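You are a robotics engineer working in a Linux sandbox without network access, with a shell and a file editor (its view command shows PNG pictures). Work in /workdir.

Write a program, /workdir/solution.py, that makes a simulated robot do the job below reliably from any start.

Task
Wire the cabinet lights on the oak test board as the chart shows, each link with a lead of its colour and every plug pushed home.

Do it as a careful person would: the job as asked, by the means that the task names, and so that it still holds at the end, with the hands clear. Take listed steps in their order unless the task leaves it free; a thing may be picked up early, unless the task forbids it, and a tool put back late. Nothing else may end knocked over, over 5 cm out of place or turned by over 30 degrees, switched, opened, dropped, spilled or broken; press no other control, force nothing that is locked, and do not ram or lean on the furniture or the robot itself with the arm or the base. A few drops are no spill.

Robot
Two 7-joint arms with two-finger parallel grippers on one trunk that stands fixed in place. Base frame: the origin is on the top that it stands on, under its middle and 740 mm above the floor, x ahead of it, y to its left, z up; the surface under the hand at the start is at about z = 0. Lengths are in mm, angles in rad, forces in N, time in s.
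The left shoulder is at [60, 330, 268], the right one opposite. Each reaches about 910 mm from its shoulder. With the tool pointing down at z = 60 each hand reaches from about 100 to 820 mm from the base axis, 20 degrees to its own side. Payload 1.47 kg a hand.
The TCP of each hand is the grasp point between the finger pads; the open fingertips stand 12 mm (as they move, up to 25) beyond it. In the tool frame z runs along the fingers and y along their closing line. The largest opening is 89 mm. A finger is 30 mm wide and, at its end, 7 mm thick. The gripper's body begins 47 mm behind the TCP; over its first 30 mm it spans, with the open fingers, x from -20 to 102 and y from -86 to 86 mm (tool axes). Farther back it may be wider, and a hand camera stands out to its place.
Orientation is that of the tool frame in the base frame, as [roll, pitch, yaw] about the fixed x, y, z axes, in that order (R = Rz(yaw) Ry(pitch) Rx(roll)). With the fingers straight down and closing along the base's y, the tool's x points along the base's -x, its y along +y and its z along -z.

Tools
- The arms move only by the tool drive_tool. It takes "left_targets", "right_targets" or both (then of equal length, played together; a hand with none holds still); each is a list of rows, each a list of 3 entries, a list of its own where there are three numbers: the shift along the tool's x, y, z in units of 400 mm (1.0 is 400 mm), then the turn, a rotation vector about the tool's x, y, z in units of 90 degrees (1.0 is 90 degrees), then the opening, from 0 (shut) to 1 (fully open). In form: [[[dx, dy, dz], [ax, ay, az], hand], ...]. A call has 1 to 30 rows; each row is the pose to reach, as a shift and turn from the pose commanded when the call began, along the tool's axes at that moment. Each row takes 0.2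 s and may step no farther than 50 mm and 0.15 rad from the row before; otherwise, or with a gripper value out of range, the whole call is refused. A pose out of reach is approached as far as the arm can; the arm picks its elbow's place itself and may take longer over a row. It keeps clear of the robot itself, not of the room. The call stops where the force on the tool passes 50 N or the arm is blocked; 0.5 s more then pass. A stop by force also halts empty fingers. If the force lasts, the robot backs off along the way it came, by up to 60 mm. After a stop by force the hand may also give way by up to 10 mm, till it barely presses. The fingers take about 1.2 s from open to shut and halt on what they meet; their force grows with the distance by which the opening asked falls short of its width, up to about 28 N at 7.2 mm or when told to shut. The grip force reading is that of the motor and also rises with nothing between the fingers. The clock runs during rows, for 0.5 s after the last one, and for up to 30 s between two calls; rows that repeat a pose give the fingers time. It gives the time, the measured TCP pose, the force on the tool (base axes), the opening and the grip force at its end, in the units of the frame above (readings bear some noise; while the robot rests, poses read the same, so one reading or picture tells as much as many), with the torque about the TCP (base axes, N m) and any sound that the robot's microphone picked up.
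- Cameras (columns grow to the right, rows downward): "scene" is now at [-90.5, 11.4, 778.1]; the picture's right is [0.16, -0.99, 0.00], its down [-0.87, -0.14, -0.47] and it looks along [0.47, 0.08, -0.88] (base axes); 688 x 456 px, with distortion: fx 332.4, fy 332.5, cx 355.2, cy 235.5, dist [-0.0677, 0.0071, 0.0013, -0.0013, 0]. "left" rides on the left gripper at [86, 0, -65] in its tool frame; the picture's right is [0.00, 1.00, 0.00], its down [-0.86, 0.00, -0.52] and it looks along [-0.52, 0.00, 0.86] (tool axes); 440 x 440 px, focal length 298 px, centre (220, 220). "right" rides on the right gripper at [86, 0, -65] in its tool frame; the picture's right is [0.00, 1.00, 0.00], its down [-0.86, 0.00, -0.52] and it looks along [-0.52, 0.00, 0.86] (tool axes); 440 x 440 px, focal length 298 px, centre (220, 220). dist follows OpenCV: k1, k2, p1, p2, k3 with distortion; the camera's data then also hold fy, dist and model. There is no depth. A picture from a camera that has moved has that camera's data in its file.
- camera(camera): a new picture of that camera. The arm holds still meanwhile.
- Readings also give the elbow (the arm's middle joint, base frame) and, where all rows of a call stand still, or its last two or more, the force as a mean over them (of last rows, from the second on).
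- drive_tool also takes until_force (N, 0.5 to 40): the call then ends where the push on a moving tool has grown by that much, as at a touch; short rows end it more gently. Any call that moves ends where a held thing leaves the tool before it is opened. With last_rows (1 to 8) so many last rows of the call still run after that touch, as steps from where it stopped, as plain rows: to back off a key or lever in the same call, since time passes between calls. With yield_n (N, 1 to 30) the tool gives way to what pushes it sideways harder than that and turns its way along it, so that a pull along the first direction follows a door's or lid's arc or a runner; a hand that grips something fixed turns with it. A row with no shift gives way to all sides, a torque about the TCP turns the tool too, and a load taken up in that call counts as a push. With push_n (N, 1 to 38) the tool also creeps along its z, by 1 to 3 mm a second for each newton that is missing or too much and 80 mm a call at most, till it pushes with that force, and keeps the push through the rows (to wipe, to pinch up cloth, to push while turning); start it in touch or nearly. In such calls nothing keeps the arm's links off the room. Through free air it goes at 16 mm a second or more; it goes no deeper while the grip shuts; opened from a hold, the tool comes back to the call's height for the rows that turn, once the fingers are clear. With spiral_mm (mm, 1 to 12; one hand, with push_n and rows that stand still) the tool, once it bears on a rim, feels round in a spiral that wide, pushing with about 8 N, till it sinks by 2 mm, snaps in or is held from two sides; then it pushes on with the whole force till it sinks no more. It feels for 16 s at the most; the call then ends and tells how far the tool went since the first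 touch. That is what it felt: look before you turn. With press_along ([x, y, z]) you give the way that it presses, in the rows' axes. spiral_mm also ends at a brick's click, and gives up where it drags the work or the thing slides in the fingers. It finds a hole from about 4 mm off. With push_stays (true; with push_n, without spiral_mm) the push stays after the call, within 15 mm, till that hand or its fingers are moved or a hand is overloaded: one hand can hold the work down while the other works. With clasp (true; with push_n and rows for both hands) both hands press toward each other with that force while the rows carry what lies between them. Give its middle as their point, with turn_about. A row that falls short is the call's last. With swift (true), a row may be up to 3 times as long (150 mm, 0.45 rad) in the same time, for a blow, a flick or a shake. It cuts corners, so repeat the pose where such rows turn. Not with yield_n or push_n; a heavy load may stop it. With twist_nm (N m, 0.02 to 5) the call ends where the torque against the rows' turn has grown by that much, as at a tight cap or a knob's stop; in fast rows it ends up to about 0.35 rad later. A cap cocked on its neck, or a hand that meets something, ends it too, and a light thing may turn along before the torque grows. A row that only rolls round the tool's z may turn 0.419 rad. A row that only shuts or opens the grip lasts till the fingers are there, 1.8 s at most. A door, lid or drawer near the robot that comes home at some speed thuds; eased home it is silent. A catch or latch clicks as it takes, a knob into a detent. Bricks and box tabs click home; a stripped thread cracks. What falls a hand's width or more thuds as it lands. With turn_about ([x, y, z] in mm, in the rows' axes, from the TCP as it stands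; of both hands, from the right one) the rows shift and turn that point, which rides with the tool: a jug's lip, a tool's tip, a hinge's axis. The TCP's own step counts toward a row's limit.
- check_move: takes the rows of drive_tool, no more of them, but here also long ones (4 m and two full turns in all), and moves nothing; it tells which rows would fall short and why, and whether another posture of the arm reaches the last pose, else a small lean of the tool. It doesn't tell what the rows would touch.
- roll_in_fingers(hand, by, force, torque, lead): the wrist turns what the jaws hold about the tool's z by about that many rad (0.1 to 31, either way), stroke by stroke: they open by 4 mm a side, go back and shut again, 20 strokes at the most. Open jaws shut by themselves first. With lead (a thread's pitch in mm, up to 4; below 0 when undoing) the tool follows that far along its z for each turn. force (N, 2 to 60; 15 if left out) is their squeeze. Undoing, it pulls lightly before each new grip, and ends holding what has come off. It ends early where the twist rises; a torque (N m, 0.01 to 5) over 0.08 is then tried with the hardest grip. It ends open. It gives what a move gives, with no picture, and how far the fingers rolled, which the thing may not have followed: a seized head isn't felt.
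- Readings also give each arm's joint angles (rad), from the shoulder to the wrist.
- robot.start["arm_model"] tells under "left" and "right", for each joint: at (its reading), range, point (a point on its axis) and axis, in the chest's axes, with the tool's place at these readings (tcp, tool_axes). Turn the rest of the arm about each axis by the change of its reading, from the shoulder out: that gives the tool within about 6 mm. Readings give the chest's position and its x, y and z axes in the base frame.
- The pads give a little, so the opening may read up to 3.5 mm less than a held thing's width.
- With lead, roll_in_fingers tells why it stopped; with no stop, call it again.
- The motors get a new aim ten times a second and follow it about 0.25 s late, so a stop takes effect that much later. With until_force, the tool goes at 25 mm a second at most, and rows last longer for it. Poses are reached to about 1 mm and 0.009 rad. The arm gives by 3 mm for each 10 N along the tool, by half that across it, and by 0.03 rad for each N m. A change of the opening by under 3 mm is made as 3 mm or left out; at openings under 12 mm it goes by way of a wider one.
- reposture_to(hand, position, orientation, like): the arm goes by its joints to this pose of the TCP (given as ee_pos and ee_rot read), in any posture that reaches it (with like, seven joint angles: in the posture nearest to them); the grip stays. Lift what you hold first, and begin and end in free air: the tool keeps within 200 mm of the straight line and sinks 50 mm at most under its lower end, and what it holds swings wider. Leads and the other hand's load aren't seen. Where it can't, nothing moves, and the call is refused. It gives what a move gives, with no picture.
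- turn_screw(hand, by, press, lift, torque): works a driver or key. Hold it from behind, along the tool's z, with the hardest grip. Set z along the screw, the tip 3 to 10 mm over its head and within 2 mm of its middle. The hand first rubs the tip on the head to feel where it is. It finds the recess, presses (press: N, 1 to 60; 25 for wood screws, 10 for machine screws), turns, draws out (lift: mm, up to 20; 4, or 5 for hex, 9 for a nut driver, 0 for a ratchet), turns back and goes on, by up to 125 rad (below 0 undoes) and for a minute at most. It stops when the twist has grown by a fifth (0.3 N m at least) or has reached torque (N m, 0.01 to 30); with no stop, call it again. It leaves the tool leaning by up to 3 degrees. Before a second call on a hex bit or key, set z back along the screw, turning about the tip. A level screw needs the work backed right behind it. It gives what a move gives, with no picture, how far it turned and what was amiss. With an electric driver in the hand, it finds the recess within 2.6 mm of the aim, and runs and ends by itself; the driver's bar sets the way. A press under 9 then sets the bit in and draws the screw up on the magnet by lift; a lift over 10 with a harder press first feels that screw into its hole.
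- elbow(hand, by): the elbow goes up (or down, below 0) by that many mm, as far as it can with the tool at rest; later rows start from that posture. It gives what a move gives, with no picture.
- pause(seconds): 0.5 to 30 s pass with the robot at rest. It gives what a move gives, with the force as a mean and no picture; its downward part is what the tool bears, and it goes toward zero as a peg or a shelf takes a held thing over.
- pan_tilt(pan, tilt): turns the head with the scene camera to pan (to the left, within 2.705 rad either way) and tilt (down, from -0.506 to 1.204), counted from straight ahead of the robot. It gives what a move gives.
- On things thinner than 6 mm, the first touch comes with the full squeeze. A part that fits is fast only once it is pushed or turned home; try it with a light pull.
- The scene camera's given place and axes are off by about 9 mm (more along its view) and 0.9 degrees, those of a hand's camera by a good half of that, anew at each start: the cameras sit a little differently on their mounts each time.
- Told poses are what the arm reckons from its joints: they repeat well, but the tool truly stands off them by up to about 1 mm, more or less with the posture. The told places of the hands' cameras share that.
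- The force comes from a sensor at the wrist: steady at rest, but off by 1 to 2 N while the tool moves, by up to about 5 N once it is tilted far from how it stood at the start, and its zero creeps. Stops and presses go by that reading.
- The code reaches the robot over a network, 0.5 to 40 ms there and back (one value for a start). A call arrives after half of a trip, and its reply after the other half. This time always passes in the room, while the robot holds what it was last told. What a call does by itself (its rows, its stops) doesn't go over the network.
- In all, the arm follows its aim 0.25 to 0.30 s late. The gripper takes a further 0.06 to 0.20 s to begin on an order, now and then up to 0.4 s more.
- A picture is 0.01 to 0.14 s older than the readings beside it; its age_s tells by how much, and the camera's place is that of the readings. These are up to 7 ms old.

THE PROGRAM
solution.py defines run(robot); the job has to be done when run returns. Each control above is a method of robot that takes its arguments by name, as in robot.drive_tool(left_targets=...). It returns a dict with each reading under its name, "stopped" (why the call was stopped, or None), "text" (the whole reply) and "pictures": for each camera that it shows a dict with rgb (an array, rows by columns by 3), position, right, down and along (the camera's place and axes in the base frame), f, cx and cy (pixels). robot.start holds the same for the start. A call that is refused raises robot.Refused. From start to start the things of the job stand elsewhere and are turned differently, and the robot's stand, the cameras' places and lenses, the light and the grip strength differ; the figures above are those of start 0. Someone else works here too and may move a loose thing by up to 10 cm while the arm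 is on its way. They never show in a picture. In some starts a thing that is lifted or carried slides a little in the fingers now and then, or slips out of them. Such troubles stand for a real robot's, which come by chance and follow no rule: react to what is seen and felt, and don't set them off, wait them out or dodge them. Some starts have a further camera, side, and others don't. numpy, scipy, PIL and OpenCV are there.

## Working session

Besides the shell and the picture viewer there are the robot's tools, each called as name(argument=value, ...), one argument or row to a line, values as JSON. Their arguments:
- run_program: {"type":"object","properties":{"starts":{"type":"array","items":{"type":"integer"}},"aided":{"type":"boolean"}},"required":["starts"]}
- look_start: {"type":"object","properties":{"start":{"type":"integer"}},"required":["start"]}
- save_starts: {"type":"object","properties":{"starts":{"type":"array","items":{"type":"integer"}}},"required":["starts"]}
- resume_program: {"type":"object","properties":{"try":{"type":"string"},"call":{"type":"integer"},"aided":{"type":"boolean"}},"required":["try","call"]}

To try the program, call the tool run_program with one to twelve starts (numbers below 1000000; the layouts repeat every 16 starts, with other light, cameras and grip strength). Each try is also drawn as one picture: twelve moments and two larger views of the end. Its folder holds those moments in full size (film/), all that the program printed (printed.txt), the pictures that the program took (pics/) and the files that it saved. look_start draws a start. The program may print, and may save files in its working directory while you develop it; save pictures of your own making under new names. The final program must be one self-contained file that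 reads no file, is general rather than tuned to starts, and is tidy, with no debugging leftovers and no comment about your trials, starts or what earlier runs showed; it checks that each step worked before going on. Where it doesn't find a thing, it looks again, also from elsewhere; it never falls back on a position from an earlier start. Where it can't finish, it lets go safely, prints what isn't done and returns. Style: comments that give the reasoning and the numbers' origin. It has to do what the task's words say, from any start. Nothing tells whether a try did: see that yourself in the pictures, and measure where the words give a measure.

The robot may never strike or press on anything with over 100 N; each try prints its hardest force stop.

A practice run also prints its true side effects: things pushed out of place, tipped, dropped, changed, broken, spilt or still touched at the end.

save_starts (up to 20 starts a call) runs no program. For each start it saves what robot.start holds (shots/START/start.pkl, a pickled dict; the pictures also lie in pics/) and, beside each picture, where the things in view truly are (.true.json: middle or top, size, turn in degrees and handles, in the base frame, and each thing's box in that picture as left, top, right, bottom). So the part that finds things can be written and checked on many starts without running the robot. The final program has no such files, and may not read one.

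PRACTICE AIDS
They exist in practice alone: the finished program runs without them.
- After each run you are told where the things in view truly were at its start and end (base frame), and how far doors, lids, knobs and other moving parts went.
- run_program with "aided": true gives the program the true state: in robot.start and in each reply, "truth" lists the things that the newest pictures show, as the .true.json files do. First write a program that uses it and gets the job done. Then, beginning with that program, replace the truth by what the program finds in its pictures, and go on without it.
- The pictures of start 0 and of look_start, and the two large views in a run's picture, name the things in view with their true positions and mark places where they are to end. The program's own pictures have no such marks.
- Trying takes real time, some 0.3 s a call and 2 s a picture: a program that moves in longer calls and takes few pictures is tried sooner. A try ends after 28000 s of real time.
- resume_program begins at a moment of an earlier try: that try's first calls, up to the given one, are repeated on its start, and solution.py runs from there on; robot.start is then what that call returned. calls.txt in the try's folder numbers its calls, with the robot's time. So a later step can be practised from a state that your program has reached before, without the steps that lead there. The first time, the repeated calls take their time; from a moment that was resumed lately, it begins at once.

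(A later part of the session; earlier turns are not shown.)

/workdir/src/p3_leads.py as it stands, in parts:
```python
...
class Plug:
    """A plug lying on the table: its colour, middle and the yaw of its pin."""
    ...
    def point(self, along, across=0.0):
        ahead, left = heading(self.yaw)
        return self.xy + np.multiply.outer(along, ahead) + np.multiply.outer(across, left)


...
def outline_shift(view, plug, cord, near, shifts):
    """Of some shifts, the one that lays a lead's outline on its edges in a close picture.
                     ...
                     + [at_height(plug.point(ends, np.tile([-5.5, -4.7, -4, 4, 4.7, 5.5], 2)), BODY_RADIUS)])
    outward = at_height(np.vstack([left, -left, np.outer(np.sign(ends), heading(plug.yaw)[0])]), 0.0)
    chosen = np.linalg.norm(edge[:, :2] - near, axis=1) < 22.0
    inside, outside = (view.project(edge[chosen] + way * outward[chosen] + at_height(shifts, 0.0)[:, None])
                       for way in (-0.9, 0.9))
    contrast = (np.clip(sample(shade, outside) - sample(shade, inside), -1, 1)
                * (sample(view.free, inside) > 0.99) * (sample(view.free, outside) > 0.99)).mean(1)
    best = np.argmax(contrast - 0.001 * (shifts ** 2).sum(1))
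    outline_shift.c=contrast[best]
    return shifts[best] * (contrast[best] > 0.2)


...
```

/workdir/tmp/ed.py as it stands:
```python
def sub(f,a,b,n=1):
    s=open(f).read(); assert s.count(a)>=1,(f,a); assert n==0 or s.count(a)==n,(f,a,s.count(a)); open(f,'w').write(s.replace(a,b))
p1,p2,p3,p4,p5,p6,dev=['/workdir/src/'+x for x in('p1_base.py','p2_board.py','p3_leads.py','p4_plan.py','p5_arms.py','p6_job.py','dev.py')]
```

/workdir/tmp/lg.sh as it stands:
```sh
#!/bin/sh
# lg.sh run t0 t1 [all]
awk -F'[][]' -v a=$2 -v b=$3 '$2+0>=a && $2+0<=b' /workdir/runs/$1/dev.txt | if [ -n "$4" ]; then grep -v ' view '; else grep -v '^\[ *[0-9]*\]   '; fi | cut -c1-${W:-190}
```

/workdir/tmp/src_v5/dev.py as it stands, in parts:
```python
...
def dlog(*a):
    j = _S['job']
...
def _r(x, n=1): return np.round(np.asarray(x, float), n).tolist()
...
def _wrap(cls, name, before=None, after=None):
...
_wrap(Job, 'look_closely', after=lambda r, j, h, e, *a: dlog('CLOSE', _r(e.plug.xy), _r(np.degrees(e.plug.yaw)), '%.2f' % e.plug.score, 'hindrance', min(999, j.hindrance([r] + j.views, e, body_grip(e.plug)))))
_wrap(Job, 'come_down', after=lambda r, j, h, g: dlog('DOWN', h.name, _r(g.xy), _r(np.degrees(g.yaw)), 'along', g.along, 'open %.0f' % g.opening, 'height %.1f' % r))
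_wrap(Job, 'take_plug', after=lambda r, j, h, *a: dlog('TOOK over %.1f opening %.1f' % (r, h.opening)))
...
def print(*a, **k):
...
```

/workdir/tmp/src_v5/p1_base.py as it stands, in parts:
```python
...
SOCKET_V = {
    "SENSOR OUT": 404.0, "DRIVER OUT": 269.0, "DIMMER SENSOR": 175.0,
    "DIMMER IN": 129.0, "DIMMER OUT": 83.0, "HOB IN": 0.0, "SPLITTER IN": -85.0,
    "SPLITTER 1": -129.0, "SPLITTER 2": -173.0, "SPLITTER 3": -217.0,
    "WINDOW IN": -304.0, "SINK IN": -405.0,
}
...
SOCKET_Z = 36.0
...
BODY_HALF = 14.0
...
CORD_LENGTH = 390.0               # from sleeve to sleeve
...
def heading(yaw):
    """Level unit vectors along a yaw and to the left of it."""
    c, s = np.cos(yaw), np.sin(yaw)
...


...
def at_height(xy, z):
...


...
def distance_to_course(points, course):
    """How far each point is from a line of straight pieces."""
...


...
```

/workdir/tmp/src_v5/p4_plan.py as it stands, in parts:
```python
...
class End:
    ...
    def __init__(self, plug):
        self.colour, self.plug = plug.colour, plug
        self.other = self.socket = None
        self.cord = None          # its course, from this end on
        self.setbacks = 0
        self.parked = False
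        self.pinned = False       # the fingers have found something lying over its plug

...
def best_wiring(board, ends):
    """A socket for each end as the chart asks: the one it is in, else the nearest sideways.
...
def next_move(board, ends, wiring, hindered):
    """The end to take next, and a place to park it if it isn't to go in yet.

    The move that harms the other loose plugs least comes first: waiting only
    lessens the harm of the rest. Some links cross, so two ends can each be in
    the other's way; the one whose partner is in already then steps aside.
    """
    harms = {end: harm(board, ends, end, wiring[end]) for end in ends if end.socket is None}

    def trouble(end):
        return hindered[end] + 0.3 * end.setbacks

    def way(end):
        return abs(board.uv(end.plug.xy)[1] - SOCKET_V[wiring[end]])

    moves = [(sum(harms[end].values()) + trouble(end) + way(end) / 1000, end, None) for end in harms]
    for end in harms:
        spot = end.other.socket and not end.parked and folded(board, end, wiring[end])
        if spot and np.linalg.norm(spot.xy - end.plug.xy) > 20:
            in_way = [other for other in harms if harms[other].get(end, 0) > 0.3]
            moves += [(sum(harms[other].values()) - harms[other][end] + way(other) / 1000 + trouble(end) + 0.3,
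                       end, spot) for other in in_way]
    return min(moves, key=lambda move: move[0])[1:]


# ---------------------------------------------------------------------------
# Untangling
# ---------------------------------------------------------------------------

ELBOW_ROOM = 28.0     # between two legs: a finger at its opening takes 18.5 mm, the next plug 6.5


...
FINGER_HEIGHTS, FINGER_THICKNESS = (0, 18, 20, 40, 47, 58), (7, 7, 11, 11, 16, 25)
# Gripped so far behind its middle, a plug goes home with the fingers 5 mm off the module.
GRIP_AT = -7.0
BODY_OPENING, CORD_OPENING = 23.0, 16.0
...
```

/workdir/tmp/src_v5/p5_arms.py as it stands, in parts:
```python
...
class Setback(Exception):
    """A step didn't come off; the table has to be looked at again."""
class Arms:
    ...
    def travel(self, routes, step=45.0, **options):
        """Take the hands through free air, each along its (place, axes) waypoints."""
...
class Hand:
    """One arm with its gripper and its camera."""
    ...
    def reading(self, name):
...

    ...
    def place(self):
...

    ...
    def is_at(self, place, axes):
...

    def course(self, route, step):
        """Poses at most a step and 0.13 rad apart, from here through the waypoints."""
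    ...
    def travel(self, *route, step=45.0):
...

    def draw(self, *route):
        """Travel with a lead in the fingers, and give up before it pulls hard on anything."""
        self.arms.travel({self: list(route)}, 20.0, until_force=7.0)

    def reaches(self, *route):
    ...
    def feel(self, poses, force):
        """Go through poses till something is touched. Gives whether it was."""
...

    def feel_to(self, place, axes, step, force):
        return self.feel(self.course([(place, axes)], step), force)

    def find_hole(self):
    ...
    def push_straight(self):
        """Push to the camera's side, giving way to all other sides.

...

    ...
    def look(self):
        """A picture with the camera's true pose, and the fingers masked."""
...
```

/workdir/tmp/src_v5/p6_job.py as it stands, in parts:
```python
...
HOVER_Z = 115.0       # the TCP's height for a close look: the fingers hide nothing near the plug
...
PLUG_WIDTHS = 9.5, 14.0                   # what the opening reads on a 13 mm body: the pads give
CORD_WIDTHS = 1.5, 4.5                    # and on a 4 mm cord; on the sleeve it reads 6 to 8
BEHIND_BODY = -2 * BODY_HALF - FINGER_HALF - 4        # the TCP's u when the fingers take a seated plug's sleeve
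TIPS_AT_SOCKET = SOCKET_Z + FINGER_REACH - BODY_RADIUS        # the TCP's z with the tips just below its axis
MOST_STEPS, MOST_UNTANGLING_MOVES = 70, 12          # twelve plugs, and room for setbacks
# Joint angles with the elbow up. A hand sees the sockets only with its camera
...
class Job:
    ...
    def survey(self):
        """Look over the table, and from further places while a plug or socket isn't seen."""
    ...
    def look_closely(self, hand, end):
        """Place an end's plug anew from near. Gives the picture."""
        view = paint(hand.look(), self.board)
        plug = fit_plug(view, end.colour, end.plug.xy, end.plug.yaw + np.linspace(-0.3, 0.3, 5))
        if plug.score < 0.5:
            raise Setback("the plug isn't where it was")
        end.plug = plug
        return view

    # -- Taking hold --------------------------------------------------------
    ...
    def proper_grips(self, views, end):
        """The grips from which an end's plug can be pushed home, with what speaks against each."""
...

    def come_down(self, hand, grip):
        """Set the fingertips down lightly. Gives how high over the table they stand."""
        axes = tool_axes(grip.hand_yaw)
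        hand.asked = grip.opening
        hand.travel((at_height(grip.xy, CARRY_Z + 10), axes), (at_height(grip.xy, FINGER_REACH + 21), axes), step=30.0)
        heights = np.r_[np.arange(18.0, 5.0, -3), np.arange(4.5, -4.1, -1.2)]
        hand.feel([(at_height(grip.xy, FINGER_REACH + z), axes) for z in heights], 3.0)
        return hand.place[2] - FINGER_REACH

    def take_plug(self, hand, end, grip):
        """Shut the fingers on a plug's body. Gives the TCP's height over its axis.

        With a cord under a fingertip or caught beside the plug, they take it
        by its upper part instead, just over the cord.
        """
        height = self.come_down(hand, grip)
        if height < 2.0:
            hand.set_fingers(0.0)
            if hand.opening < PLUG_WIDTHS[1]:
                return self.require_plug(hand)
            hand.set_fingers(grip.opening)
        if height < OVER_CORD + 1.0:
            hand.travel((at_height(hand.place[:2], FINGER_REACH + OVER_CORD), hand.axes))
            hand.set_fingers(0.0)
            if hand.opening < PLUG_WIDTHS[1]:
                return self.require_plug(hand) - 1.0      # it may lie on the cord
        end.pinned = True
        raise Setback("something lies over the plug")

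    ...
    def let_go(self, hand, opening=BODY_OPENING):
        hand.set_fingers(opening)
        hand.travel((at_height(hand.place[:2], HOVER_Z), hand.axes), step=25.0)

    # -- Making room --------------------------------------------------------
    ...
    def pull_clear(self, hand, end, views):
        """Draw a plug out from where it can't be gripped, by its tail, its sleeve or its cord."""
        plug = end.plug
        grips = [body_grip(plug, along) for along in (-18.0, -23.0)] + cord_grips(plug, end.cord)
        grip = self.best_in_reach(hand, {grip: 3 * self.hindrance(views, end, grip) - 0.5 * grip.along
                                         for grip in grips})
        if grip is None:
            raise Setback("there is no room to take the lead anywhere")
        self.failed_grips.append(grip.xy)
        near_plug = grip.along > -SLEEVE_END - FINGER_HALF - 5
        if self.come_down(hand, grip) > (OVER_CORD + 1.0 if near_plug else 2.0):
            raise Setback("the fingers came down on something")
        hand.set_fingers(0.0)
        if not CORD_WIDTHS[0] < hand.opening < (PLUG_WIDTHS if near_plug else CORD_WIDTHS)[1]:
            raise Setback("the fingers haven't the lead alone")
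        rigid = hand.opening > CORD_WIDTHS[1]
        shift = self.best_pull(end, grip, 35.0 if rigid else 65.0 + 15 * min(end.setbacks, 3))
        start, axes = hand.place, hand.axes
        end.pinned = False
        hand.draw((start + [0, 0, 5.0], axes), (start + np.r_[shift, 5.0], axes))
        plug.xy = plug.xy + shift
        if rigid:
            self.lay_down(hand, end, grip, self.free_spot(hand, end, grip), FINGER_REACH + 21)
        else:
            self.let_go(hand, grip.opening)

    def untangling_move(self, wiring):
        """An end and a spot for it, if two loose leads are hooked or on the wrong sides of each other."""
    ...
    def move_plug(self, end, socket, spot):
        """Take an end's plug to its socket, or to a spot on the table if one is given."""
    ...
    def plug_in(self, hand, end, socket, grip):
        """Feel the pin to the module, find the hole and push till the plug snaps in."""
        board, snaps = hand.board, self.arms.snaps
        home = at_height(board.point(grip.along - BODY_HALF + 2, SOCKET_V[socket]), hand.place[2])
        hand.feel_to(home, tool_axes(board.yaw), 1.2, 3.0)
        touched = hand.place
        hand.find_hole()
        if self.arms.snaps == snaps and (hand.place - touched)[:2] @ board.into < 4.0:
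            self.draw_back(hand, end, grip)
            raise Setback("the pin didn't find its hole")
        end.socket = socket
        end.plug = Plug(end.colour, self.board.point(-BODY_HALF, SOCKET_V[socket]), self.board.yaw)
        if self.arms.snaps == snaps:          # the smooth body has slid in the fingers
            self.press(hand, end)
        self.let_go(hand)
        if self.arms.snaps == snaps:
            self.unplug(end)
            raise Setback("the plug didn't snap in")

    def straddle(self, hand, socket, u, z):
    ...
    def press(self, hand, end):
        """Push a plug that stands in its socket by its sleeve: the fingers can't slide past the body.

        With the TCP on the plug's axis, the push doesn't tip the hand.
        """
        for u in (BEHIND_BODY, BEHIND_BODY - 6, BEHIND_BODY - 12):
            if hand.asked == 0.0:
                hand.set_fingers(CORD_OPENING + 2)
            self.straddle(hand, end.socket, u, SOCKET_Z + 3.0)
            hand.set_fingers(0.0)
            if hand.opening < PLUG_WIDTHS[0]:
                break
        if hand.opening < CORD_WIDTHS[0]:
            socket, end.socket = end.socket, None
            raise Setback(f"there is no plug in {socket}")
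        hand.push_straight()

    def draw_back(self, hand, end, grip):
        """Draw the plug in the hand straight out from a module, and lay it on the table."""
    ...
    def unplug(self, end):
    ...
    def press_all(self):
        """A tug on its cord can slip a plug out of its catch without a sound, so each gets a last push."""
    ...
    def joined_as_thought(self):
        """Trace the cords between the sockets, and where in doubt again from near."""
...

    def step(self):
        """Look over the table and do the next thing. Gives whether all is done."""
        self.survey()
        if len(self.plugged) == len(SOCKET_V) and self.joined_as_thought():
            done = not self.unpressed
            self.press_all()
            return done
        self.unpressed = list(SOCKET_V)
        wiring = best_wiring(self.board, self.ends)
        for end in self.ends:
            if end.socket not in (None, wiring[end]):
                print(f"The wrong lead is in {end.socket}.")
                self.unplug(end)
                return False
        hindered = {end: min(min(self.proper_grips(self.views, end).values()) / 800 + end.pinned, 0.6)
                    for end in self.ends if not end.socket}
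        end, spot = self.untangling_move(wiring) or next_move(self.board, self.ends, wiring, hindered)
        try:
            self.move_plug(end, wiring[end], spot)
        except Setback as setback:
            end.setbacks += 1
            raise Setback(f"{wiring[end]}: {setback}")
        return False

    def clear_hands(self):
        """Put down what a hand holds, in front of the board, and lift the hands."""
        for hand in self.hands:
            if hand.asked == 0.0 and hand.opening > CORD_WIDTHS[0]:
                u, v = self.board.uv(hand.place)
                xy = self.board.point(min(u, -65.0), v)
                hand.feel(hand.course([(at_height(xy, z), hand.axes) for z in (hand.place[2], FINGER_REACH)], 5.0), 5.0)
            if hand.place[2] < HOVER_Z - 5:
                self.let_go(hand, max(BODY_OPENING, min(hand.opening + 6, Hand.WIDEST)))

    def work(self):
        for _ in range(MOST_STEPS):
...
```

View /workdir/tmp/a.png

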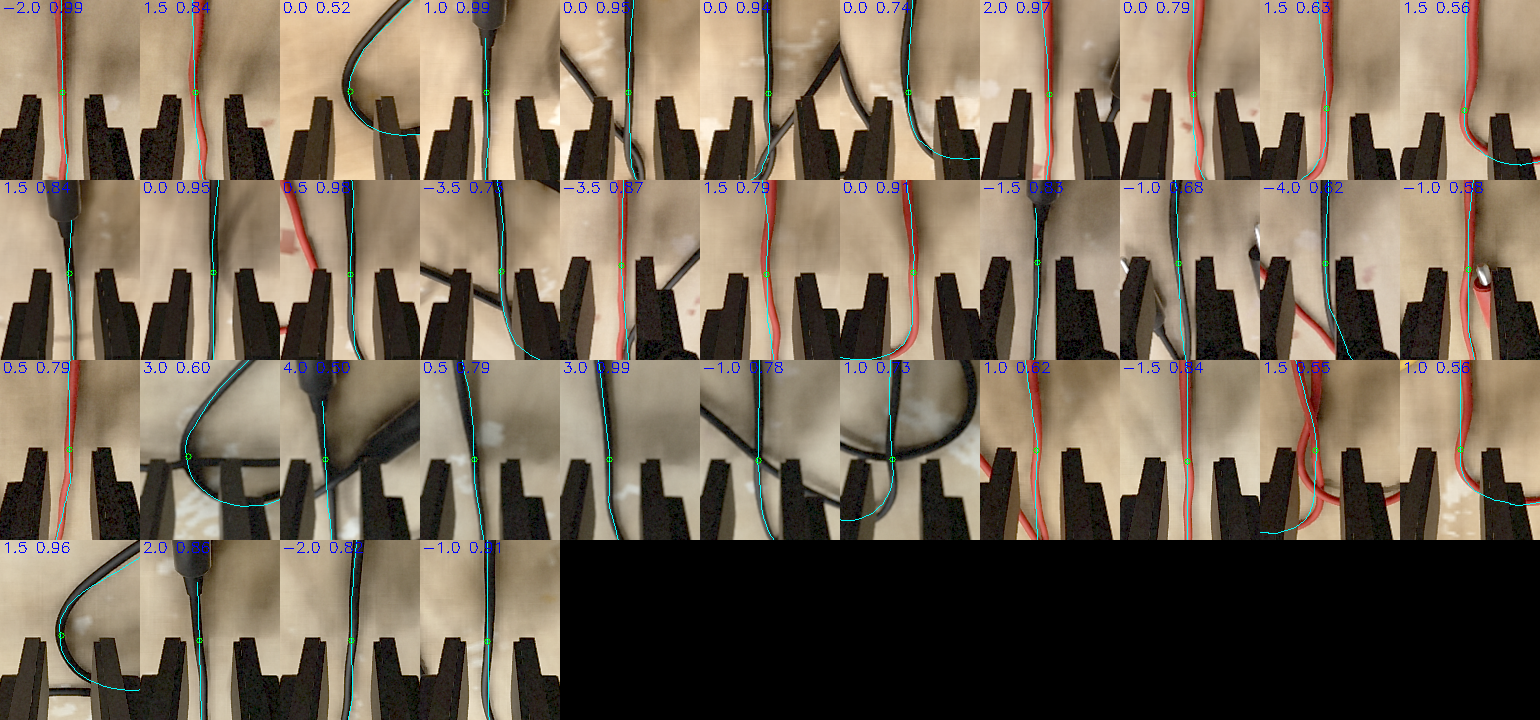

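```bash
cd /workdir && grep -h -B4 'PRESSED.*opening [23]\.' runs/024_*/dev.txt | cut -c1-210 | head -40; grep 'PRESSED.*opening [23]\.' runs/024_*/dev.txt | cut -c1-120; grep -h 'PRESSED' runs/024_*/dev.txt | awk '{print $(NF-($NF=="SNAP"?5:4)), $(NF-($NF=="SNAP"?3:2)), $(NF-($NF=="SNAP"?1:0)), ($NF=="SNAP"?"S":"")}' | awk '{printf "%s %d %s %s\n",$1,$2,$3,$4}' | sort | uniq -c | sort -k2,2 -k3n | head -70
```

```text
[  692]   #423 3  l [439.5, 255.7, 115.4] F[-0.4, 0.1, -0.3] op22.8 r [437.7, -280.8, 79.3] F[-0.5, 0.3, 0.4] op22.8 el [323, -321]  
[  693]   #424 7 {'until_force': 4.0} r [437.0, -280.8, 39.7] F[-0.6, 0.1, 0.8] op22.8 el [-326]  
[  695]   #425 1  r [436.5, -280.9, 39.2] F[-2.0, -0.1, 0.5] op2.3 el [-326]  
[  696]   #426 15 {'push_n': 18.0, 'press_along': [1, 0, 0], 'yield_n': 1.0} r [437.2, -280.9, 38.5] F[-17.7, -0.1, 1.4] op2.3 el [-327]  
[  700] PRESSED SPLITTER 3 right u -48.5 opening 2.3 
--
[ 1624]   #1078 10  l [439.9, 255.9, 115.4] F[-0.1, 0.5, -0.1] op22.9 r [438.2, -64.0, 80.2] F[-1.0, 0.3, 0.3] op22.9 el [325, -297]  
[ 1626]   #1079 7 {'until_force': 4.0} r [437.4, -64.9, 39.3] F[-0.8, 0.4, 0.5] op22.9 el [-291]  
[ 1629]   #1080 1  r [437.1, -64.9, 39.1] F[-2.5, 0.6, 0.2] op3.0 el [-293]  
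[ 1630]   #1081 15 {'push_n': 18.0, 'press_along': [1, 0, 0], 'yield_n': 1.0} r [437.3, -64.9, 38.7] F[-17.4, 0.4, 1.0] op3.0 el [-293]  
[ 1634] PRESSED HOB IN right u -47.7 opening 3.0 
--
[ 1637]   #1085 4  l [439.8, 255.9, 115.4] F[-0.2, 0.8, -0.1] op22.9 r [436.9, -149.2, 79.8] F[-1.2, 0.3, 0.1] op22.9 el [325, -310]  
[ 1638]   #1086 7 {'until_force': 4.0} r [437.5, -149.1, 39.4] F[-1.3, 0.0, 0.3] op22.9 el [-310]  
[ 1641]   #1087 1  r [437.1, -149.1, 39.2] F[-2.1, 0.3, 0.2] op3.0 el [-310]  
[ 1642]   #1088 15 {'push_n': 18.0, 'press_along': [1, 0, 0], 'yield_n': 1.0} r [437.2, -148.6, 38.2] F[-16.9, 0.0, 1.2] op3.0 el [-311]  
[ 1646] PRESSED SPLITTER IN right u -47.7 opening 3.0 
--
[ 1650]   #1092 3  l [439.8, 255.8, 115.4] F[0.0, 0.6, -0.2] op22.9 r [436.4, -193.3, 79.9] F[-1.3, 0.1, 0.1] op22.9 el [325, -314]  
[ 1651]   #1093 7 {'until_force': 4.0} r [436.9, -192.6, 38.9] F[-1.3, 0.4, 0.4] op22.9 el [-318]  
[ 1653]   #1094 1  r [437.0, -192.4, 39.0] F[-1.9, 0.0, 0.0] op3.0 el [-318]  
[ 1654]   #1095 15 {'push_n': 18.0, 'press_along': [1, 0, 0], 'yield_n': 1.0} r [437.4, -192.8, 38.5] F[-18.6, -0.1, 2.0] op3.0 el [-317]  
[ 1658] PRESSED SPLITTER 1 right u -47.4 opening 3.0 
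--
[ 1662]   #1099 3  l [439.9, 255.8, 115.4] F[0.0, 0.6, 0.0] op22.9 r [436.6, -236.9, 79.2] F[-1.4, 0.2, 0.4] op22.9 el [325, -316]  
[ 1663]   #1100 7 {'until_force': 4.0} r [437.5, -236.7, 39.1] F[-1.1, 0.0, 0.2] op22.9 el [-324]  
[ 1665]   #1101 1  r [436.6, -236.6, 39.1] F[-1.9, -0.4, 0.2] op2.2 el [-322]  
[ 1666]   #1102 15 {'push_n': 18.0, 'press_along': [1, 0, 0], 'yield_n': 1.0} r [437.5, -237.0, 37.6] F[-18.0, 0.1, 1.3] op3.0 el [-324]  
[ 1670] PRESSED SPLITTER 2 right u -47.3 opening 3.0 
--
[ 1674]   #1106 3  l [439.9, 255.8, 115.4] F[-0.1, 0.6, -0.3] op22.9 r [437.5, -281.4, 80.2] F[-1.5, 0.2, 0.1] op22.6 el [325, -321]  
[ 1675]   #1107 7 {'until_force': 4.0} r [436.7, -281.1, 39.2] F[-1.4, 0.1, 0.1] op22.6 el [-328]  
[ 1677]   #1108 1  r [436.5, -281.1, 38.9] F[-1.5, -0.2, 0.3] op3.0 el [-328]  
[ 1678]   #1109 15 {'push_n': 18.0, 'press_along': [1, 0, 0], 'yield_n': 1.0} r [437.3, -281.0, 38.1] F[-17.4, 0.4, 0.6] op3.0 el [-329]  
[ 1682] PRESSED SPLITTER 3 right u -47.4 opening 3.0 
--
[ 1685]   #1113 4  l [439.9, 255.9, 115.4] F[-0.1, 0.6, -0.4] op22.9 r [435.2, -368.5, 80.0] F[-1.5, -0.1, 0.3] op22.9 el [325, -331]  
[ 1687]   #1114 7 {'until_force': 4.0} r [437.2, -367.5, 39.5] F[-1.1, -0.3, 0.3] op22.9 el [-342]  
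[ 1689]   #1115 1  r [436.7, -367.4, 39.0] F[-3.0, 0.4, 0.6] op3.0 el [-342]  
[ 1690]   #1116 15 {'push_n': 18.0, 'press_along': [1, 0, 0], 'yield_n': 1.0} r [437.3, -367.8, 37.8] F[-18.4, -0.7, 2.0] op3.0 el [-344]  
runs/024_start105/dev.txt:[  700] PRESSED SPLITTER 3 right u -48.5 opening 2.3 
runs/024_start106/dev.txt:[ 1634] PRESSED HOB IN right u -47.7 opening 3.0 
runs/024_start106/dev.txt:[ 1646] PRESSED SPLITTER IN right u -47.7 opening 3.0 
runs/024_start106/dev.txt:[ 1658] PRESSED SPLITTER 1 right u -47.4 opening 3.0 
runs/024_start106/dev.txt:[ 1670] PRESSED SPLITTER 2 right u -47.3 opening 3.0 
runs/024_start106/dev.txt:[ 1682] PRESSED SPLITTER 3 right u -47.4 opening 3.0 
runs/024_start106/dev.txt:[ 1694] PRESSED WINDOW IN right u -47.3 opening 3.0 
runs/024_start106/dev.txt:[ 1706] PRESSED SINK IN right u -47.1 opening 3.0 
runs/024_start96/dev.txt:[  652] PRESSED SPLITTER IN right u -47.6 opening 2.4 
runs/024_start96/dev.txt:[  665] PRESSED SPLITTER 1 right u -47.6 opening 2.8 
runs/024_start96/dev.txt:[  689] PRESSED SPLITTER 3 right u -47.8 opening 2.4 
runs/024_start96/dev.txt:[  702] PRESSED WINDOW IN right u -47.9 opening 2.8 
      2 left -48 6.3 
      2 left -48 6.5 
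      3 left -48 5.9 
      4 left -48 5.6 
      4 left -48 6.0 
      1 left -47 7.1 
      2 left -47 6.1 
      5 left -47 6.5 
      6 left -47 6.3 
      9 left -47 5.9 
     11 left -47 6.0 
     12 left -47 5.6 
      1 left -46 5.9 
      1 left -46 6.3 
      2 left -46 6.5 
      1 right -51 6.9 
      1 right -48 2.3 
      1 right -48 5.5 
      1 right -48 5.6 
      1 right -48 5.7 
      1 right -48 5.9 
      1 right -48 6.0 
      1 right -48 6.4 
      2 right -48 7.3 
      3 right -48 6.3 
      4 right -48 5.2 
      1 right -47 6.1 
      1 right -47 6.3 
      2 right -47 2.4 
      2 right -47 2.8 
      2 right -47 6.5 
      2 right -47 7.3 
      3 right -47 5.2 
      3 right -47 5.3 
      3 right -47 6.0 
      5 right -47 5.5 
      5 right -47 5.7 
      7 right -47 3.0 
      9 right -47 5.9 
     18 right -47 5.6 
      1 right -46 5.5 S
      1 right -46 5.6 S
      1 right -46 5.9 
      1 right -46 5.9 S
      1 right -46 6.0 
      3 right -46 5.6 
      3 right -46 5.7 
      1 right -45 5.5 S
      1 right -45 6.0 
      1 right -45 6.1 S
      2 right -45 5.6 S
      3 right -45 6.0 S
      1 right -44 6.3 S
```

```bash
cd /workdir && grep -h -A1 ' DOWN .*open 16 height [01]' runs/01[4-8]_*/dev.txt runs/024_*/dev.txt | grep -o 'op[0-9][0-9.]*' | sort | uniq -c | sort -k2.3n | tr '\n' ';'; echo; grep -h -o ' op[01]\.[0-9]*' runs/0[12]*/dev.txt | sort | uniq -c; grep -n -B12 -A8 'force on the tool passed' runs/024_start101/dev.txt | grep -v ' view ' | cut -c1-260 | head -90
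```

```text
      1 op13.3;      1 op3.1;      1 op3.7;      1 op5.6;      1 op6.4;      1 op6.8;      1 op7.6;      2 op2.7;      2 op2.9;      2 op3.0;      2 op6.0;      3 op3.3;      4 op0.0;      7 op2.8;      9 op3.2;     17 op3.6;
      9  op0.0
554-[  661] PULL CLEAR
555-[  661]   #436 9  r [356.3, -220.1, 45.3] F[0.5, 0.5, 0.1] op16.1 el [-313]  
556-[  664]   #437 13 {'until_force': 3.0} r [356.9, -220.1, 25.5] F[0.6, 0.5, 0.4] op16.1 el [-311] stopped in row 11 (right hand): touch 
557-[  667] DOWN right [356.2, -220.1] 45.3 along -120.0 open 16 height 0.5
558-[  667]   #438 1  r [356.8, -220.2, 25.4] F[0.1, 0.5, 0.2] op3.6 el [-311]  
559-[  668] PULL [-89.0, 18.9]
560-[  668]   #439 6 {'until_force': 7.0} r [325.3, -211.3, 32.3] F[3.8, 1.4, 0.3] op3.1 el [-314] stopped in row 4 (right hand): touch 
561-[  671] PRINT Setback: WINDOW IN: a hand didn't arrive (stopped in row 4 (right hand): the force on the tool changed by as much as was asked; the commanded pose now lies on the row's line, as far along as the tool got).
562-[  671]   #440 3 {'until_force': 5.0} r [325.8, -211.8, 25.5] F[5.0, 2.0, 1.9] op3.1 el [-312]  
563-[  672]   #441 1  r [328.6, -211.1, 26.8] F[4.0, 0.7, 0.9] op23.1 el [-312]  
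564-[  674]   #442 4  r [327.3, -212.0, 111.0] F[12.9, 4.2, -5.8] op23.1 el [-331]  
565-[  675]   #443 1  r [328.5, -210.8, 114.8] F[13.0, 3.7, -5.9] op23.1 el [-332]  
566:[  676]   #444 8  l [332.4, 250.7, 339.4] F[-0.4, 0.8, 0.4] op88.9 r [343.3, -215.2, 156.0] F[13.8, -2.3, -10.3] op39.3 el [355, -332] stopped in row 4 (right hand): the force on the tool passed its limit at 85 N (the readings are from after the stop) ['st
567:[  678] PRINT Setback: a hand didn't arrive (stopped in row 4 (right hand): the force on the tool passed its limit at 85 N (the readings are from after the stop); the commanded pose is now the measured one).
568:[  678]   #445 6  l [332.3, 250.7, 339.4] F[-0.3, 0.8, 0.6] op88.9 r [347.8, -215.9, 187.3] F[0.7, 0.2, 2.1] op75.7 el [355, -330] stopped in row 3 (right hand): the force on the tool passed its limit at 56 N (the readings are from after the stop) ['heard:
569:[  679] PRINT Setback: a hand didn't arrive (stopped in row 3 (right hand): the force on the tool passed its limit at 56 N (the readings are from after the stop); the commanded pose is now the measured one).
570-[  679]   #446 5  l [332.3, 250.7, 339.4] F[-0.2, 0.8, 0.7] op88.9 r [333.4, -200.9, 337.6] F[0.4, 0.5, 0.2] op88.9 el [355, -315]  ['stops so far: 2, the hardest at 85 N']
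573-[  680] PRINT The plug has come out of SPLITTER 2.
574-[  680] SURVEY 27 b9(424,-121,48|1.05) b10(433,-136,40|0.98)
575-[  680] MOVE b9 -> SPLITTER 2 call 448
576-[  680]   #449 7  l [332.4, 250.8, 339.4] F[-0.1, 0.8, 0.7] op88.9 r [408.4, -121.9, 115.2] F[0.4, 0.4, 0.2] op23.7 el [355, -301]  ['stops so far: 2, the hardest at 85 N']
```

```bash
cd /workdir && W=150 tmp/lg.sh 024_start101 380 1100 | grep -v 'SURVEY\|CLOSE\|UNREACH\|REPOST\|TOOK' | head -120; grep SURVEY runs/024_start101/dev.txt | awk '{print $1,$2,$3,$4}' | tr '\n' ' '
```

```text
[  385] DOWN left [454.4, 327.3] 4.6 along -7.0 open 23 height 0.1
[  396] LAID [439.7, 395.0]
[  398] MOVE r5 -> DRIVER OUT call 274
[  407] DOWN left [366.5, 221.1] -39.0 along -7.0 open 23 height 0.0
[  426] PLUGGED DRIVER OUT left
[  428] MOVE r4 -> DIMMER IN call 288
[  437] DOWN left [338.1, 173.2] -51.9 along -7.0 open 23 height 0.0
[  456] PLUGGED DIMMER IN left
[  458] MOVE y0 -> DIMMER SENSOR call 302
[  467] DOWN left [432.9, 393.3] 1.4 along -7.0 open 23 height 0.0
[  488] PLUGGED DIMMER SENSOR left
[  490] MOVE b11 -> SPLITTER 3 call 316
[  498] DOWN right [331.5, -121.4] 57.1 along -7.0 open 23 height 4.6
[  518] PLUGGED SPLITTER 3 right
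[  520] MOVE b10 -> WINDOW IN call 331
[  524] PULL CLEAR
[  529] DOWN right [292.7, -236.8] 0.8 along -164.0 open 16 height 0.3
[  530] PULL [-15.5, 23.3]
[  537] MOVE b10 -> WINDOW IN call 343
[  541] PULL CLEAR
[  546] DOWN right [284.6, -231.6] -27.0 along -188.0 open 16 height 3.9
[  546] PRINT Setback: WINDOW IN: the fingers came down on something.
[  550] MOVE b10 -> WINDOW IN call 353
[  554] PULL CLEAR
[  559] DOWN right [278.3, -226.4] -44.7 along -196.0 open 16 height 4.0
[  559] PRINT Setback: WINDOW IN: the fingers came down on something.
[  564] MOVE b10 -> WINDOW IN call 363
[  568] PULL CLEAR
[  572] DOWN right [299.9, -232.4] 10.5 along -172.0 open 16 height 3.8
[  572] PRINT Setback: WINDOW IN: the fingers came down on something.
[  577] MOVE b10 -> WINDOW IN call 373
[  581] PULL CLEAR
[  585] DOWN right [310.3, -228.2] 25.1 along -160.0 open 16 height 4.0
[  585] PRINT Setback: WINDOW IN: the fingers came down on something.
[  590] MOVE b10 -> WINDOW IN call 383
[  594] PULL CLEAR
[  599] DOWN right [347.9, -203.7] 39.7 along -116.0 open 16 height 0.2
[  600] PULL [-104.8, 33.3]
[  602] PRINT Setback: WINDOW IN: a hand didn't arrive (stopped in row 3 (right hand): the force on the tool changed by as much as was asked; the comm
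[  608] MOVE b10 -> WINDOW IN call 396
[  612] PULL CLEAR
[  617] DOWN right [274.2, -217.9] -66.4 along -200.0 open 16 height 4.4
[  617] PRINT Setback: WINDOW IN: the fingers came down on something.
[  624] MOVE b10 -> WINDOW IN call 408
[  628] PULL CLEAR
[  632] DOWN right [317.0, -220.5] 22.9 along -152.0 open 16 height 4.3
[  632] PRINT Setback: WINDOW IN: the fingers came down on something.
[  637] MOVE b10 -> WINDOW IN call 418
[  641] PULL CLEAR
[  646] DOWN right [337.9, -210.3] 32.6 along -128.0 open 16 height 0.5
[  648] PULL [-99.9, 46.0]
[  650] PRINT Setback: WINDOW IN: a hand didn't arrive (stopped in row 3 (right hand): the force on the tool changed by as much as was asked; the comm
[  657] MOVE b10 -> WINDOW IN call 432
[  661] PULL CLEAR
[  667] DOWN right [356.2, -220.1] 45.3 along -120.0 open 16 height 0.5
[  668] PULL [-89.0, 18.9]
[  671] PRINT Setback: WINDOW IN: a hand didn't arrive (stopped in row 4 (right hand): the force on the tool changed by as much as was asked; the comm
[  678] PRINT Setback: a hand didn't arrive (stopped in row 4 (right hand): the force on the tool passed its limit at 85 N (the readings are from afte
[  679] PRINT Setback: a hand didn't arrive (stopped in row 3 (right hand): the force on the tool passed its limit at 56 N (the readings are from afte
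[  680] PRINT The plug has come out of SPLITTER 2.
[  680] MOVE b9 -> SPLITTER 2 call 448
[  685] PULL CLEAR
[  692] DOWN right [290.3, -259.2] 119.2 along -204.0 open 16 height 0.3
[  693] PULL [55.0, -34.6]
[  705] MOVE b9 -> SPLITTER 2 call 463
[  709] PULL CLEAR
[  714] DOWN right [292.3, -249.0] 53.6 along -180.0 open 16 height 4.2
[  714] PRINT Setback: SPLITTER 2: the fingers came down on something.
[  719] MOVE b9 -> SPLITTER 2 call 473
[  724] PULL CLEAR
[  728] DOWN right [299.7, -244.2] 41.7 along -172.0 open 16 height 4.3
[  728] PRINT Setback: SPLITTER 2: the fingers came down on something.
[  733] MOVE b9 -> SPLITTER 2 call 483
[  737] PULL CLEAR
[  742] DOWN right [345.4, -213.9] 37.7 along -116.0 open 16 height 3.6
[  742] PRINT Setback: SPLITTER 2: the fingers came down on something.
[  746] MOVE b9 -> SPLITTER 2 call 493
[  750] PULL CLEAR
[  755] DOWN right [359.4, -205.4] 41.6 along -100.0 open 16 height 3.8
[  755] PRINT Setback: SPLITTER 2: the fingers came down on something.
[  759] MOVE b9 -> SPLITTER 2 call 503
[  764] PULL CLEAR
[  768] DOWN right [335.9, -220.5] 34.7 along -128.0 open 16 height 4.1
[  768] PRINT Setback: SPLITTER 2: the fingers came down on something.
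[  774] MOVE b9 -> SPLITTER 2 call 515
[  778] PULL CLEAR
[  783] DOWN right [309.6, -238.7] 34.7 along -160.0 open 16 height 3.6
[  783] PRINT Setback: SPLITTER 2: the fingers came down on something.
[  787] MOVE b9 -> SPLITTER 2 call 525
[  792] PULL CLEAR
[  798] DOWN right [291.7, -267.3] 111.1 along -200.0 open 16 height 0.3
[  800] PULL [39.6, -102.6]
[  813] MOVE b9 -> SPLITTER 2 call 540
[  823] DOWN right [360.7, -255.8] 45.3 along -7.0 open 23 height 0.3
[  842] PLUGGED SPLITTER 2 right
[  844] MOVE b10 -> WINDOW IN call 554
[  848] PULL CLEAR
[  853] DOWN right [381.1, -212.4] 33.3 along -76.0 open 16 height 0.3
[  855] PULL [-51.7, -97.1]
[  864] PRINT The plug has come out of SINK IN.
[  864] MOVE b8 -> SINK IN call 566
[  874] DOWN right [342.2, -356.4] -47.3 along -7.0 open 23 height 0.3
[  892] PLUGGED SINK IN right
[  895] MOVE b10 -> WINDOW IN call 580
[  904] DOWN right [421.4, -285.7] -18.7 along -7.0 open 23 height 0.3
[  919] PLUGGED WINDOW IN right
[  934] PRESSED SENSOR OUT left u -47.3 opening 6.0 
[  947] PRESSED DRIVER OUT left u -47.8 opening 6.0 
[  959] PRESSED DIMMER SENSOR left u -48.0 opening 6.0 
[  972] PRESSED DIMMER IN left u -48.1 opening 6.0 
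[  983] PRESSED DIMMER OUT left u -47.7 opening 6.0 
[  996] PRESSED HOB IN left u -48.0 opening 6.0 
[ 1009] PRESSED SPLITTER IN right u -47.0 opening 6.5 
[ 1021] PRESSED SPLITTER 1 right u -47.1 opening 6.5 
[ 1033] PRESSED SPLITTER 2 right u -47.7 opening 6.0 
[ 1045] PRESSED SPLITTER 3 right u -47.7 opening 6.0 
[ 1057] PRESSED WINDOW IN right u -48.0 opening 6.0 
[ 1069] PRESSED SINK IN right u -47.8 opening 6.0 
[ 1075] PRINT All links are plugged as the chart shows.
[ 26] SURVEY 0 [ 64] SURVEY 1 [ 93] SURVEY 2 [ 122] SURVEY 3 [ 152] SURVEY 4 [ 188] SURVEY 5 [ 219] SURVEY 6 [ 247] SURVEY 7 [ 277] SURVEY 8 [ 304] SURVEY 9 [ 336] SURVEY 10 [ 349] SURVEY 11 [ 377] SURVEY 12 [ 398] SURVEY 13 [ 428] SURVEY 14 [ 458] SURVEY 15 [ 490] SURVEY 16 [ 520] SURVEY 17 [ 537] SURVEY 18 [ 550] SURVEY 19 [ 564] SURVEY 20 [ 577] SURVEY 21 [ 590] SURVEY 22 [ 608] SURVEY 23 [ 624] SURVEY 24 [ 637] SURVEY 25 [ 657] SURVEY 26 [ 680] SURVEY 27 [ 705] SURVEY 28 [ 719] SURVEY 29 [ 733] SURVEY 30 [ 746] SURVEY 31 [ 759] SURVEY 32 [ 774] SURVEY 33 [ 787] SURVEY 34 [ 813] SURVEY 35 [ 844] SURVEY 36 [ 864] SURVEY 37 [ 895] SURVEY 38 [ 922] SURVEY 39 [ 1075] SURVEY 40 
```

```bash
cd /workdir && python3 tmp/rv.py 024_start101 '[0,4,6,8,9,10,11,16,17,18,23,27]' '(40,-460)' nodraw; W=150 tmp/lg.sh 024_start101 0 380 | grep 'MOVE\|UNWEAVE\|PRINT\|PULL'
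```

```text
[   35] UNWEAVE None
[   41] UNWEAVE ('b9', ['b10'])
[   41] MOVE b9 -> PARK call 53
[   73] UNWEAVE ('b10', ['b9'])
[   73] MOVE b11 -> PARK call 78
[  102] UNWEAVE ('b10', ['b9'])
[  102] MOVE b11 -> PARK call 103
[  131] UNWEAVE ('b10', ['b9'])
[  131] MOVE b10 -> PARK call 128
[  162] UNWEAVE None
[  162] MOVE r3 -> DIMMER OUT call 153
[  188] MOVE b8 -> SINK IN call 167
[  219] MOVE y1 -> SENSOR OUT call 181
[  247] MOVE b6 -> HOB IN call 195
[  277] MOVE b7 -> SPLITTER 1 call 209
[  304] MOVE r2 -> SPLITTER IN call 223
[  336] MOVE b10 -> WINDOW IN call 237
[  345] PRINT Setback: WINDOW IN: something lies over the plug.
[  349] MOVE b9 -> SPLITTER 2 call 247
[  377] MOVE y0 -> PARK call 261
```

View /workdir/tmp/a.png

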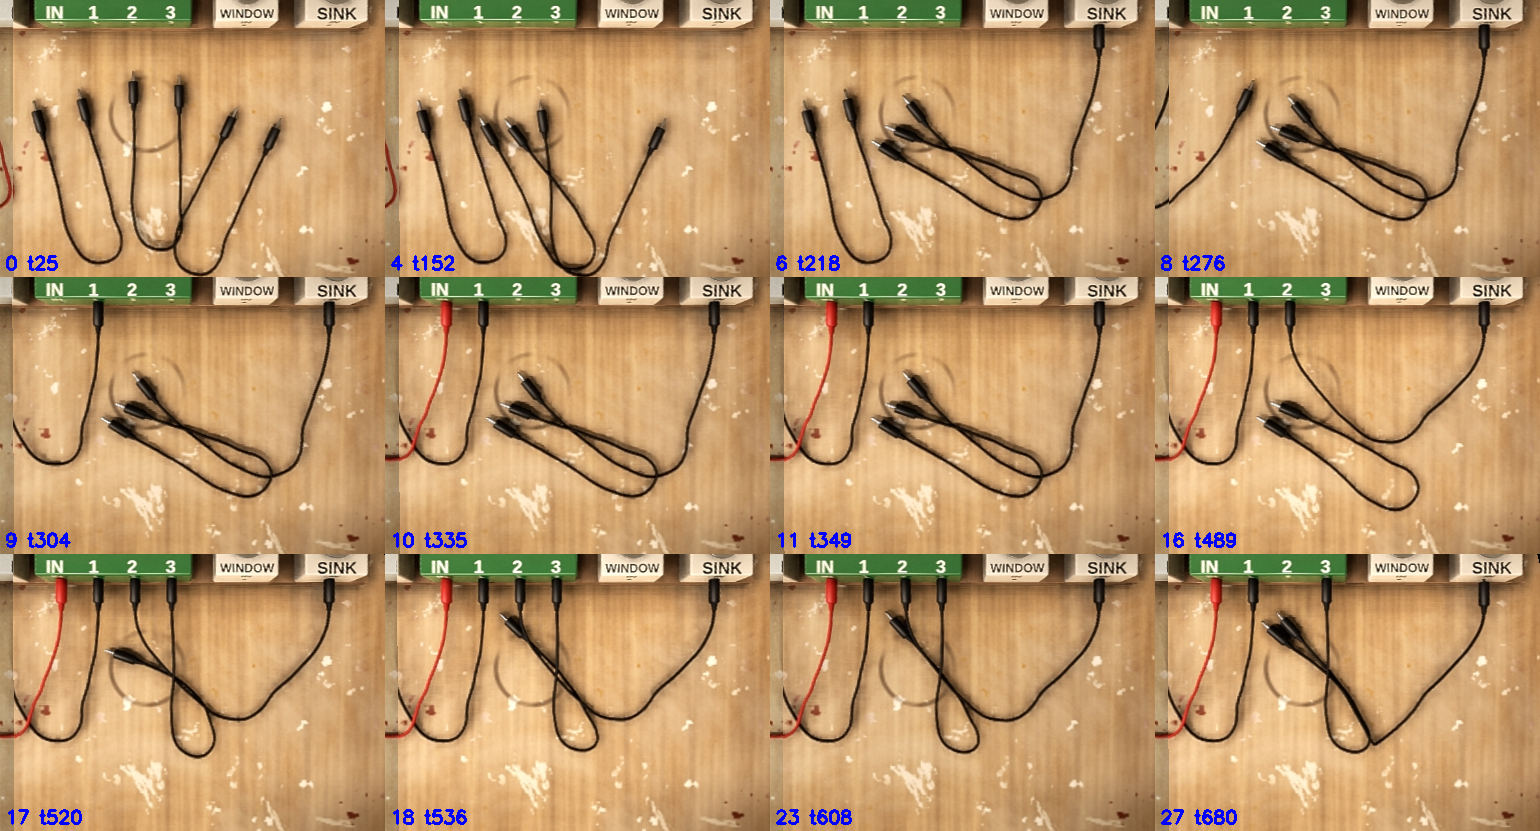

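```bash
cd /workdir && cat > tmp/e.py <<'E'
exec(open('/workdir/tmp/ed.py').read())
sub(p3,"    outline_shift.c=contrast[best]\n","")
sub(p3,"(contrast[best] > 0.2)","(contrast[best] > 0.3)      # a lead in plain view has 0.5 to 1")
sub(p4,'''        self.setbacks = 0
''','''        self.snapped = False      # it was heard to go home
        self.setbacks = self.pulls = 0
''')
sub(p4,'''# Gripped so far behind its middle, a plug goes home with the fingers 5 mm off the module.
GRIP_AT = -7.0''','''# Gripped so far behind its middle, a plug goes home with the fingers 6 mm off the module.
GRIP_AT = -8.0''')
sub(p4,'''    return min(moves, key=lambda move: move[0])[1:]
''','''    return min(moves, key=lambda move: move[0])[1:]


def lies_over(ends, end):
    """The plugged end whose cord passes nearest to a loose plug, if within the fingers' room."""
    distance = {other: distance_to_course(end.plug.point(GRIP_AT), other.cord[:len(other.cord) // 2])
                for other in ends if other.socket}
    return min((other for other in distance if distance[other] < ELBOW_ROOM), key=distance.get, default=None)
''')
sub(p5,'''        """Travel with a lead in the fingers, and give up before it pulls hard on anything."""
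        self.arms.travel({self: list(route)}, 20.0, until_force=7.0)
''','''        """Travel with a lead in the fingers. If it goes taut, go back till it is slack and give up."""
        way = [(self.place, self.axes), *self.course(route, 20.0)]
        try:
            self.arms.travel({self: list(route)}, 20.0, until_force=7.0)
        except Setback:
            reached = np.argmin([np.linalg.norm(place - self.place) for place, _ in way])
            self.feel_to(*way[max(reached - 2, 0)], 20.0, 7.0)
            raise Setback("the lead couldn't be taken there")

    def rise(self, z):
        """Lift the open fingers. A taut cord can cling to one: they then go down again, the way it pulls."""
        low = self.place[2]
        for _ in range(4):
            if not self.feel_to(at_height(self.place[:2], z), self.axes, 20.0, 5.0):
                return
            pull = self.reading("force")[:2]
            aside = self.place[:2] + 20 * pull / max(np.linalg.norm(pull), 1.0)
            self.feel_to(at_height(aside, low), self.axes, 20.0, 4.0)
        raise Setback("a cord hangs on the fingers")
''')
sub(p5,'''        return self.feel(self.course([(place, axes)], step), force)
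''','''        """After a push the arm's aim is some mm off its place, so getting there may take two goes."""
        return any(self.feel(self.course([(place, axes)], step), force)
                   for go in range(2) if go == 0 or not self.is_at(place, axes))
''')
sub(p6,"CORD_WIDTHS = 1.5, 4.5                    # and on a 4 mm cord; on the sleeve it reads 6 to 8","CORD_WIDTHS = 1.0, 4.5                    # and on a 4 mm cord; on the sleeve it reads up to 8")
sub(p6,'''        end.plug = plug
        return view
''','''        shifts = np.array(list(itertools.product(np.arange(-7.0, 7.1, 0.5), repeat=2)))
        plug.xy += outline_shift(view, plug, end.cord, plug.xy, shifts)
        end.plug = plug
        return view
''')
sub(p6,'''    def come_down(self, hand, grip):
        """Set the fingertips down lightly. Gives how high over the table they stand."""''','''    def come_down(self, hand, end, grip):
        """Set the fingertips down lightly on both sides of a lead. Gives how high over the table they stand.

        A last picture, with the lead just under the fingertips, centres them on it.
        """''')
sub(p6,'''        heights = np.r_[np.arange(18.0''','''        sideways = np.outer(np.arange(-9.0, 9.1, 0.5), heading(grip.yaw)[1])
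        grip.xy = grip.xy + outline_shift(hand.look(), end.plug, end.cord, grip.xy, sideways)
        heights = np.r_[np.arange(18.0''')
sub(p6,"self.come_down(hand, grip)","self.come_down(hand, end, grip)",2)
sub(p6,'''        hand.travel((at_height(hand.place[:2], HOVER_Z), hand.axes), step=25.0)
''','''        hand.rise(HOVER_Z)
''')
sub(p6,'''        plug = end.plug
        grips = [body_grip''','''        plug = end.plug
        end.pulls += 1
        grips = [body_grip''')
sub(p6,'''        end.socket = socket
        end.plug = Plug(end.colour, self.board.point(-BODY_HALF, SOCKET_V[socket]), self.board.yaw)
        if self.arms.snaps == snaps:          # the smooth body has slid in the fingers
            self.press(hand, end)
        self.let_go(hand)
        if self.arms.snaps == snaps:
            self.unplug(end)
            raise Setback("the plug didn't snap in")
''','''        end.socket, end.snapped = socket, self.arms.snaps > snaps
        end.plug = Plug(end.colour, self.board.point(-BODY_HALF, SOCKET_V[socket]), self.board.yaw)
        if not end.snapped:                   # the smooth body has slid in the fingers
            self.press(hand, end)
        self.let_go(hand)
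        if not end.snapped:
            raise Setback("the plug didn't snap in")
''')
sub(p6,'''        for u in (BEHIND_BODY, BEHIND_BODY - 6, BEHIND_BODY - 12):''','''        snaps = self.arms.snaps
        for u in (BEHIND_BODY, BEHIND_BODY - 6, BEHIND_BODY - 12):''')
sub(p6,'''                break
        if hand.opening < CORD_WIDTHS[0]:''','''                break
            end.snapped = False               # its body is still here, so it stands out too far
        if hand.opening < CORD_WIDTHS[0]:''')
sub(p6,'''        hand.push_straight()
''','''        hand.push_straight()
        end.snapped |= self.arms.snaps > snaps
''')
sub(p6,'''    def clear_hands(self):
        """Put down what a hand holds, in front of the board, and lift the hands."""''','''    def clear_hands(self):
        """Put down what a hand holds, in front of the board, and lift the hands above any cord."""''')
sub(p6,'''            if hand.place[2] < HOVER_Z - 5:
                self.let_go(hand, max(BODY_OPENING, min(hand.opening + 6, Hand.WIDEST)))
''','''            if hand.place[2] < HOVER_Z - 5:
                self.let_go(hand, max(BODY_OPENING, min(hand.opening + 6, Hand.WIDEST)))
                hand.rise(SOCKET_Z + CORD_LENGTH / 2)
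''')
old=open(p6).read(); a=old.index('    def step(self):'); b=old.index('    def clear_hands')
sub(p6,old[a:b],'''    def to_unplug(self, wiring):
        """A plugged end that has to come out again, if any."""
        for end in self.ends:
            if end.socket and (not end.snapped or end.socket != wiring[end]):
                print(f"The plug in {end.socket} is {'the wrong one' if end.snapped else 'not home'}.")
                return end
            cover = not end.socket and end.pulls >= MOST_PULLS and lies_over(self.ends, end)
            if cover:
                print(f"The cord from {cover.socket} lies over a plug that won't come free.")
                end.pulls, end.setbacks, cover.setbacks = 0, 0, cover.setbacks + 2      # the freed one goes first
                return cover
        return None

    def move_next(self, wiring):
        hindered = {end: min(min(self.proper_grips(self.views, end).values()) / 800 + end.pinned, 0.6)
                    for end in self.ends if not end.socket}
        end, spot = self.untangling_move(wiring) or next_move(self.board, self.ends, wiring, hindered)
        try:
            self.move_plug(end, wiring[end], spot)
        except Setback as setback:
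            end.setbacks += 1
            raise Setback(f"{wiring[end]}: {setback}")

    def step(self):
        """Look over the table and do the next thing. Gives whether all is done."""
        self.survey()
        if all(end.socket and end.snapped for end in self.ends) and self.joined_as_thought():
            done = not self.unpressed
            self.press_all()
            return done
        self.unpressed = list(SOCKET_V)
        wiring = best_wiring(self.board, self.ends)
        wrong = self.to_unplug(wiring)
        if wrong:
            self.unplug(wrong)
        else:
            self.move_next(wiring)
        for end in self.ends:                 # what lay over a plug may have gone with that move
            end.pinned = False
        return False

''')
sub(p6,"MOST_STEPS, MOST_UNTANGLING_MOVES = 70, 12          # twelve plugs, and room for setbacks","MOST_STEPS, MOST_UNTANGLING_MOVES, MOST_PULLS = 80, 12, 4         # twelve plugs, and room for setbacks")
sub(p6,'''        end.pinned = False
        hand.draw((start''','''        hand.draw((start''')
sub(dev,"_wrap(Job, 'come_down', after=lambda r, j, h, g:","_wrap(None, 'outline_shift', after=lambda r, *a: dlog('  shift', _r(r)))\n_wrap(Job, 'unplug', before=lambda j, e: dlog('UNPLUG', e.socket))\n_wrap(Job, 'come_down', after=lambda r, j, h, e, g:")
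E
python3 tmp/e.py && ./build.sh dev && sed -n '/def press_all/,/def joined/p' src/p6_job.py
```

```text
1855 solution.py
    def press_all(self):
        """A tug on its cord can slip a plug out of its catch without a sound, so each gets a last push."""
        while self.unpressed:
            pops, end = self.arms.pops, next(end for end in self.ends if end.socket == self.unpressed[0])
            hand = self.over_socket(end.socket, BEHIND_BODY)
            self.press(hand, end)
            self.let_go(hand)
            if self.arms.pops > pops:
                self.unpressed = list(SOCKET_V)
                raise Setback("a plug was heard to come out")
            self.unpressed.pop(0)

    def joined_as_thought(self):
```

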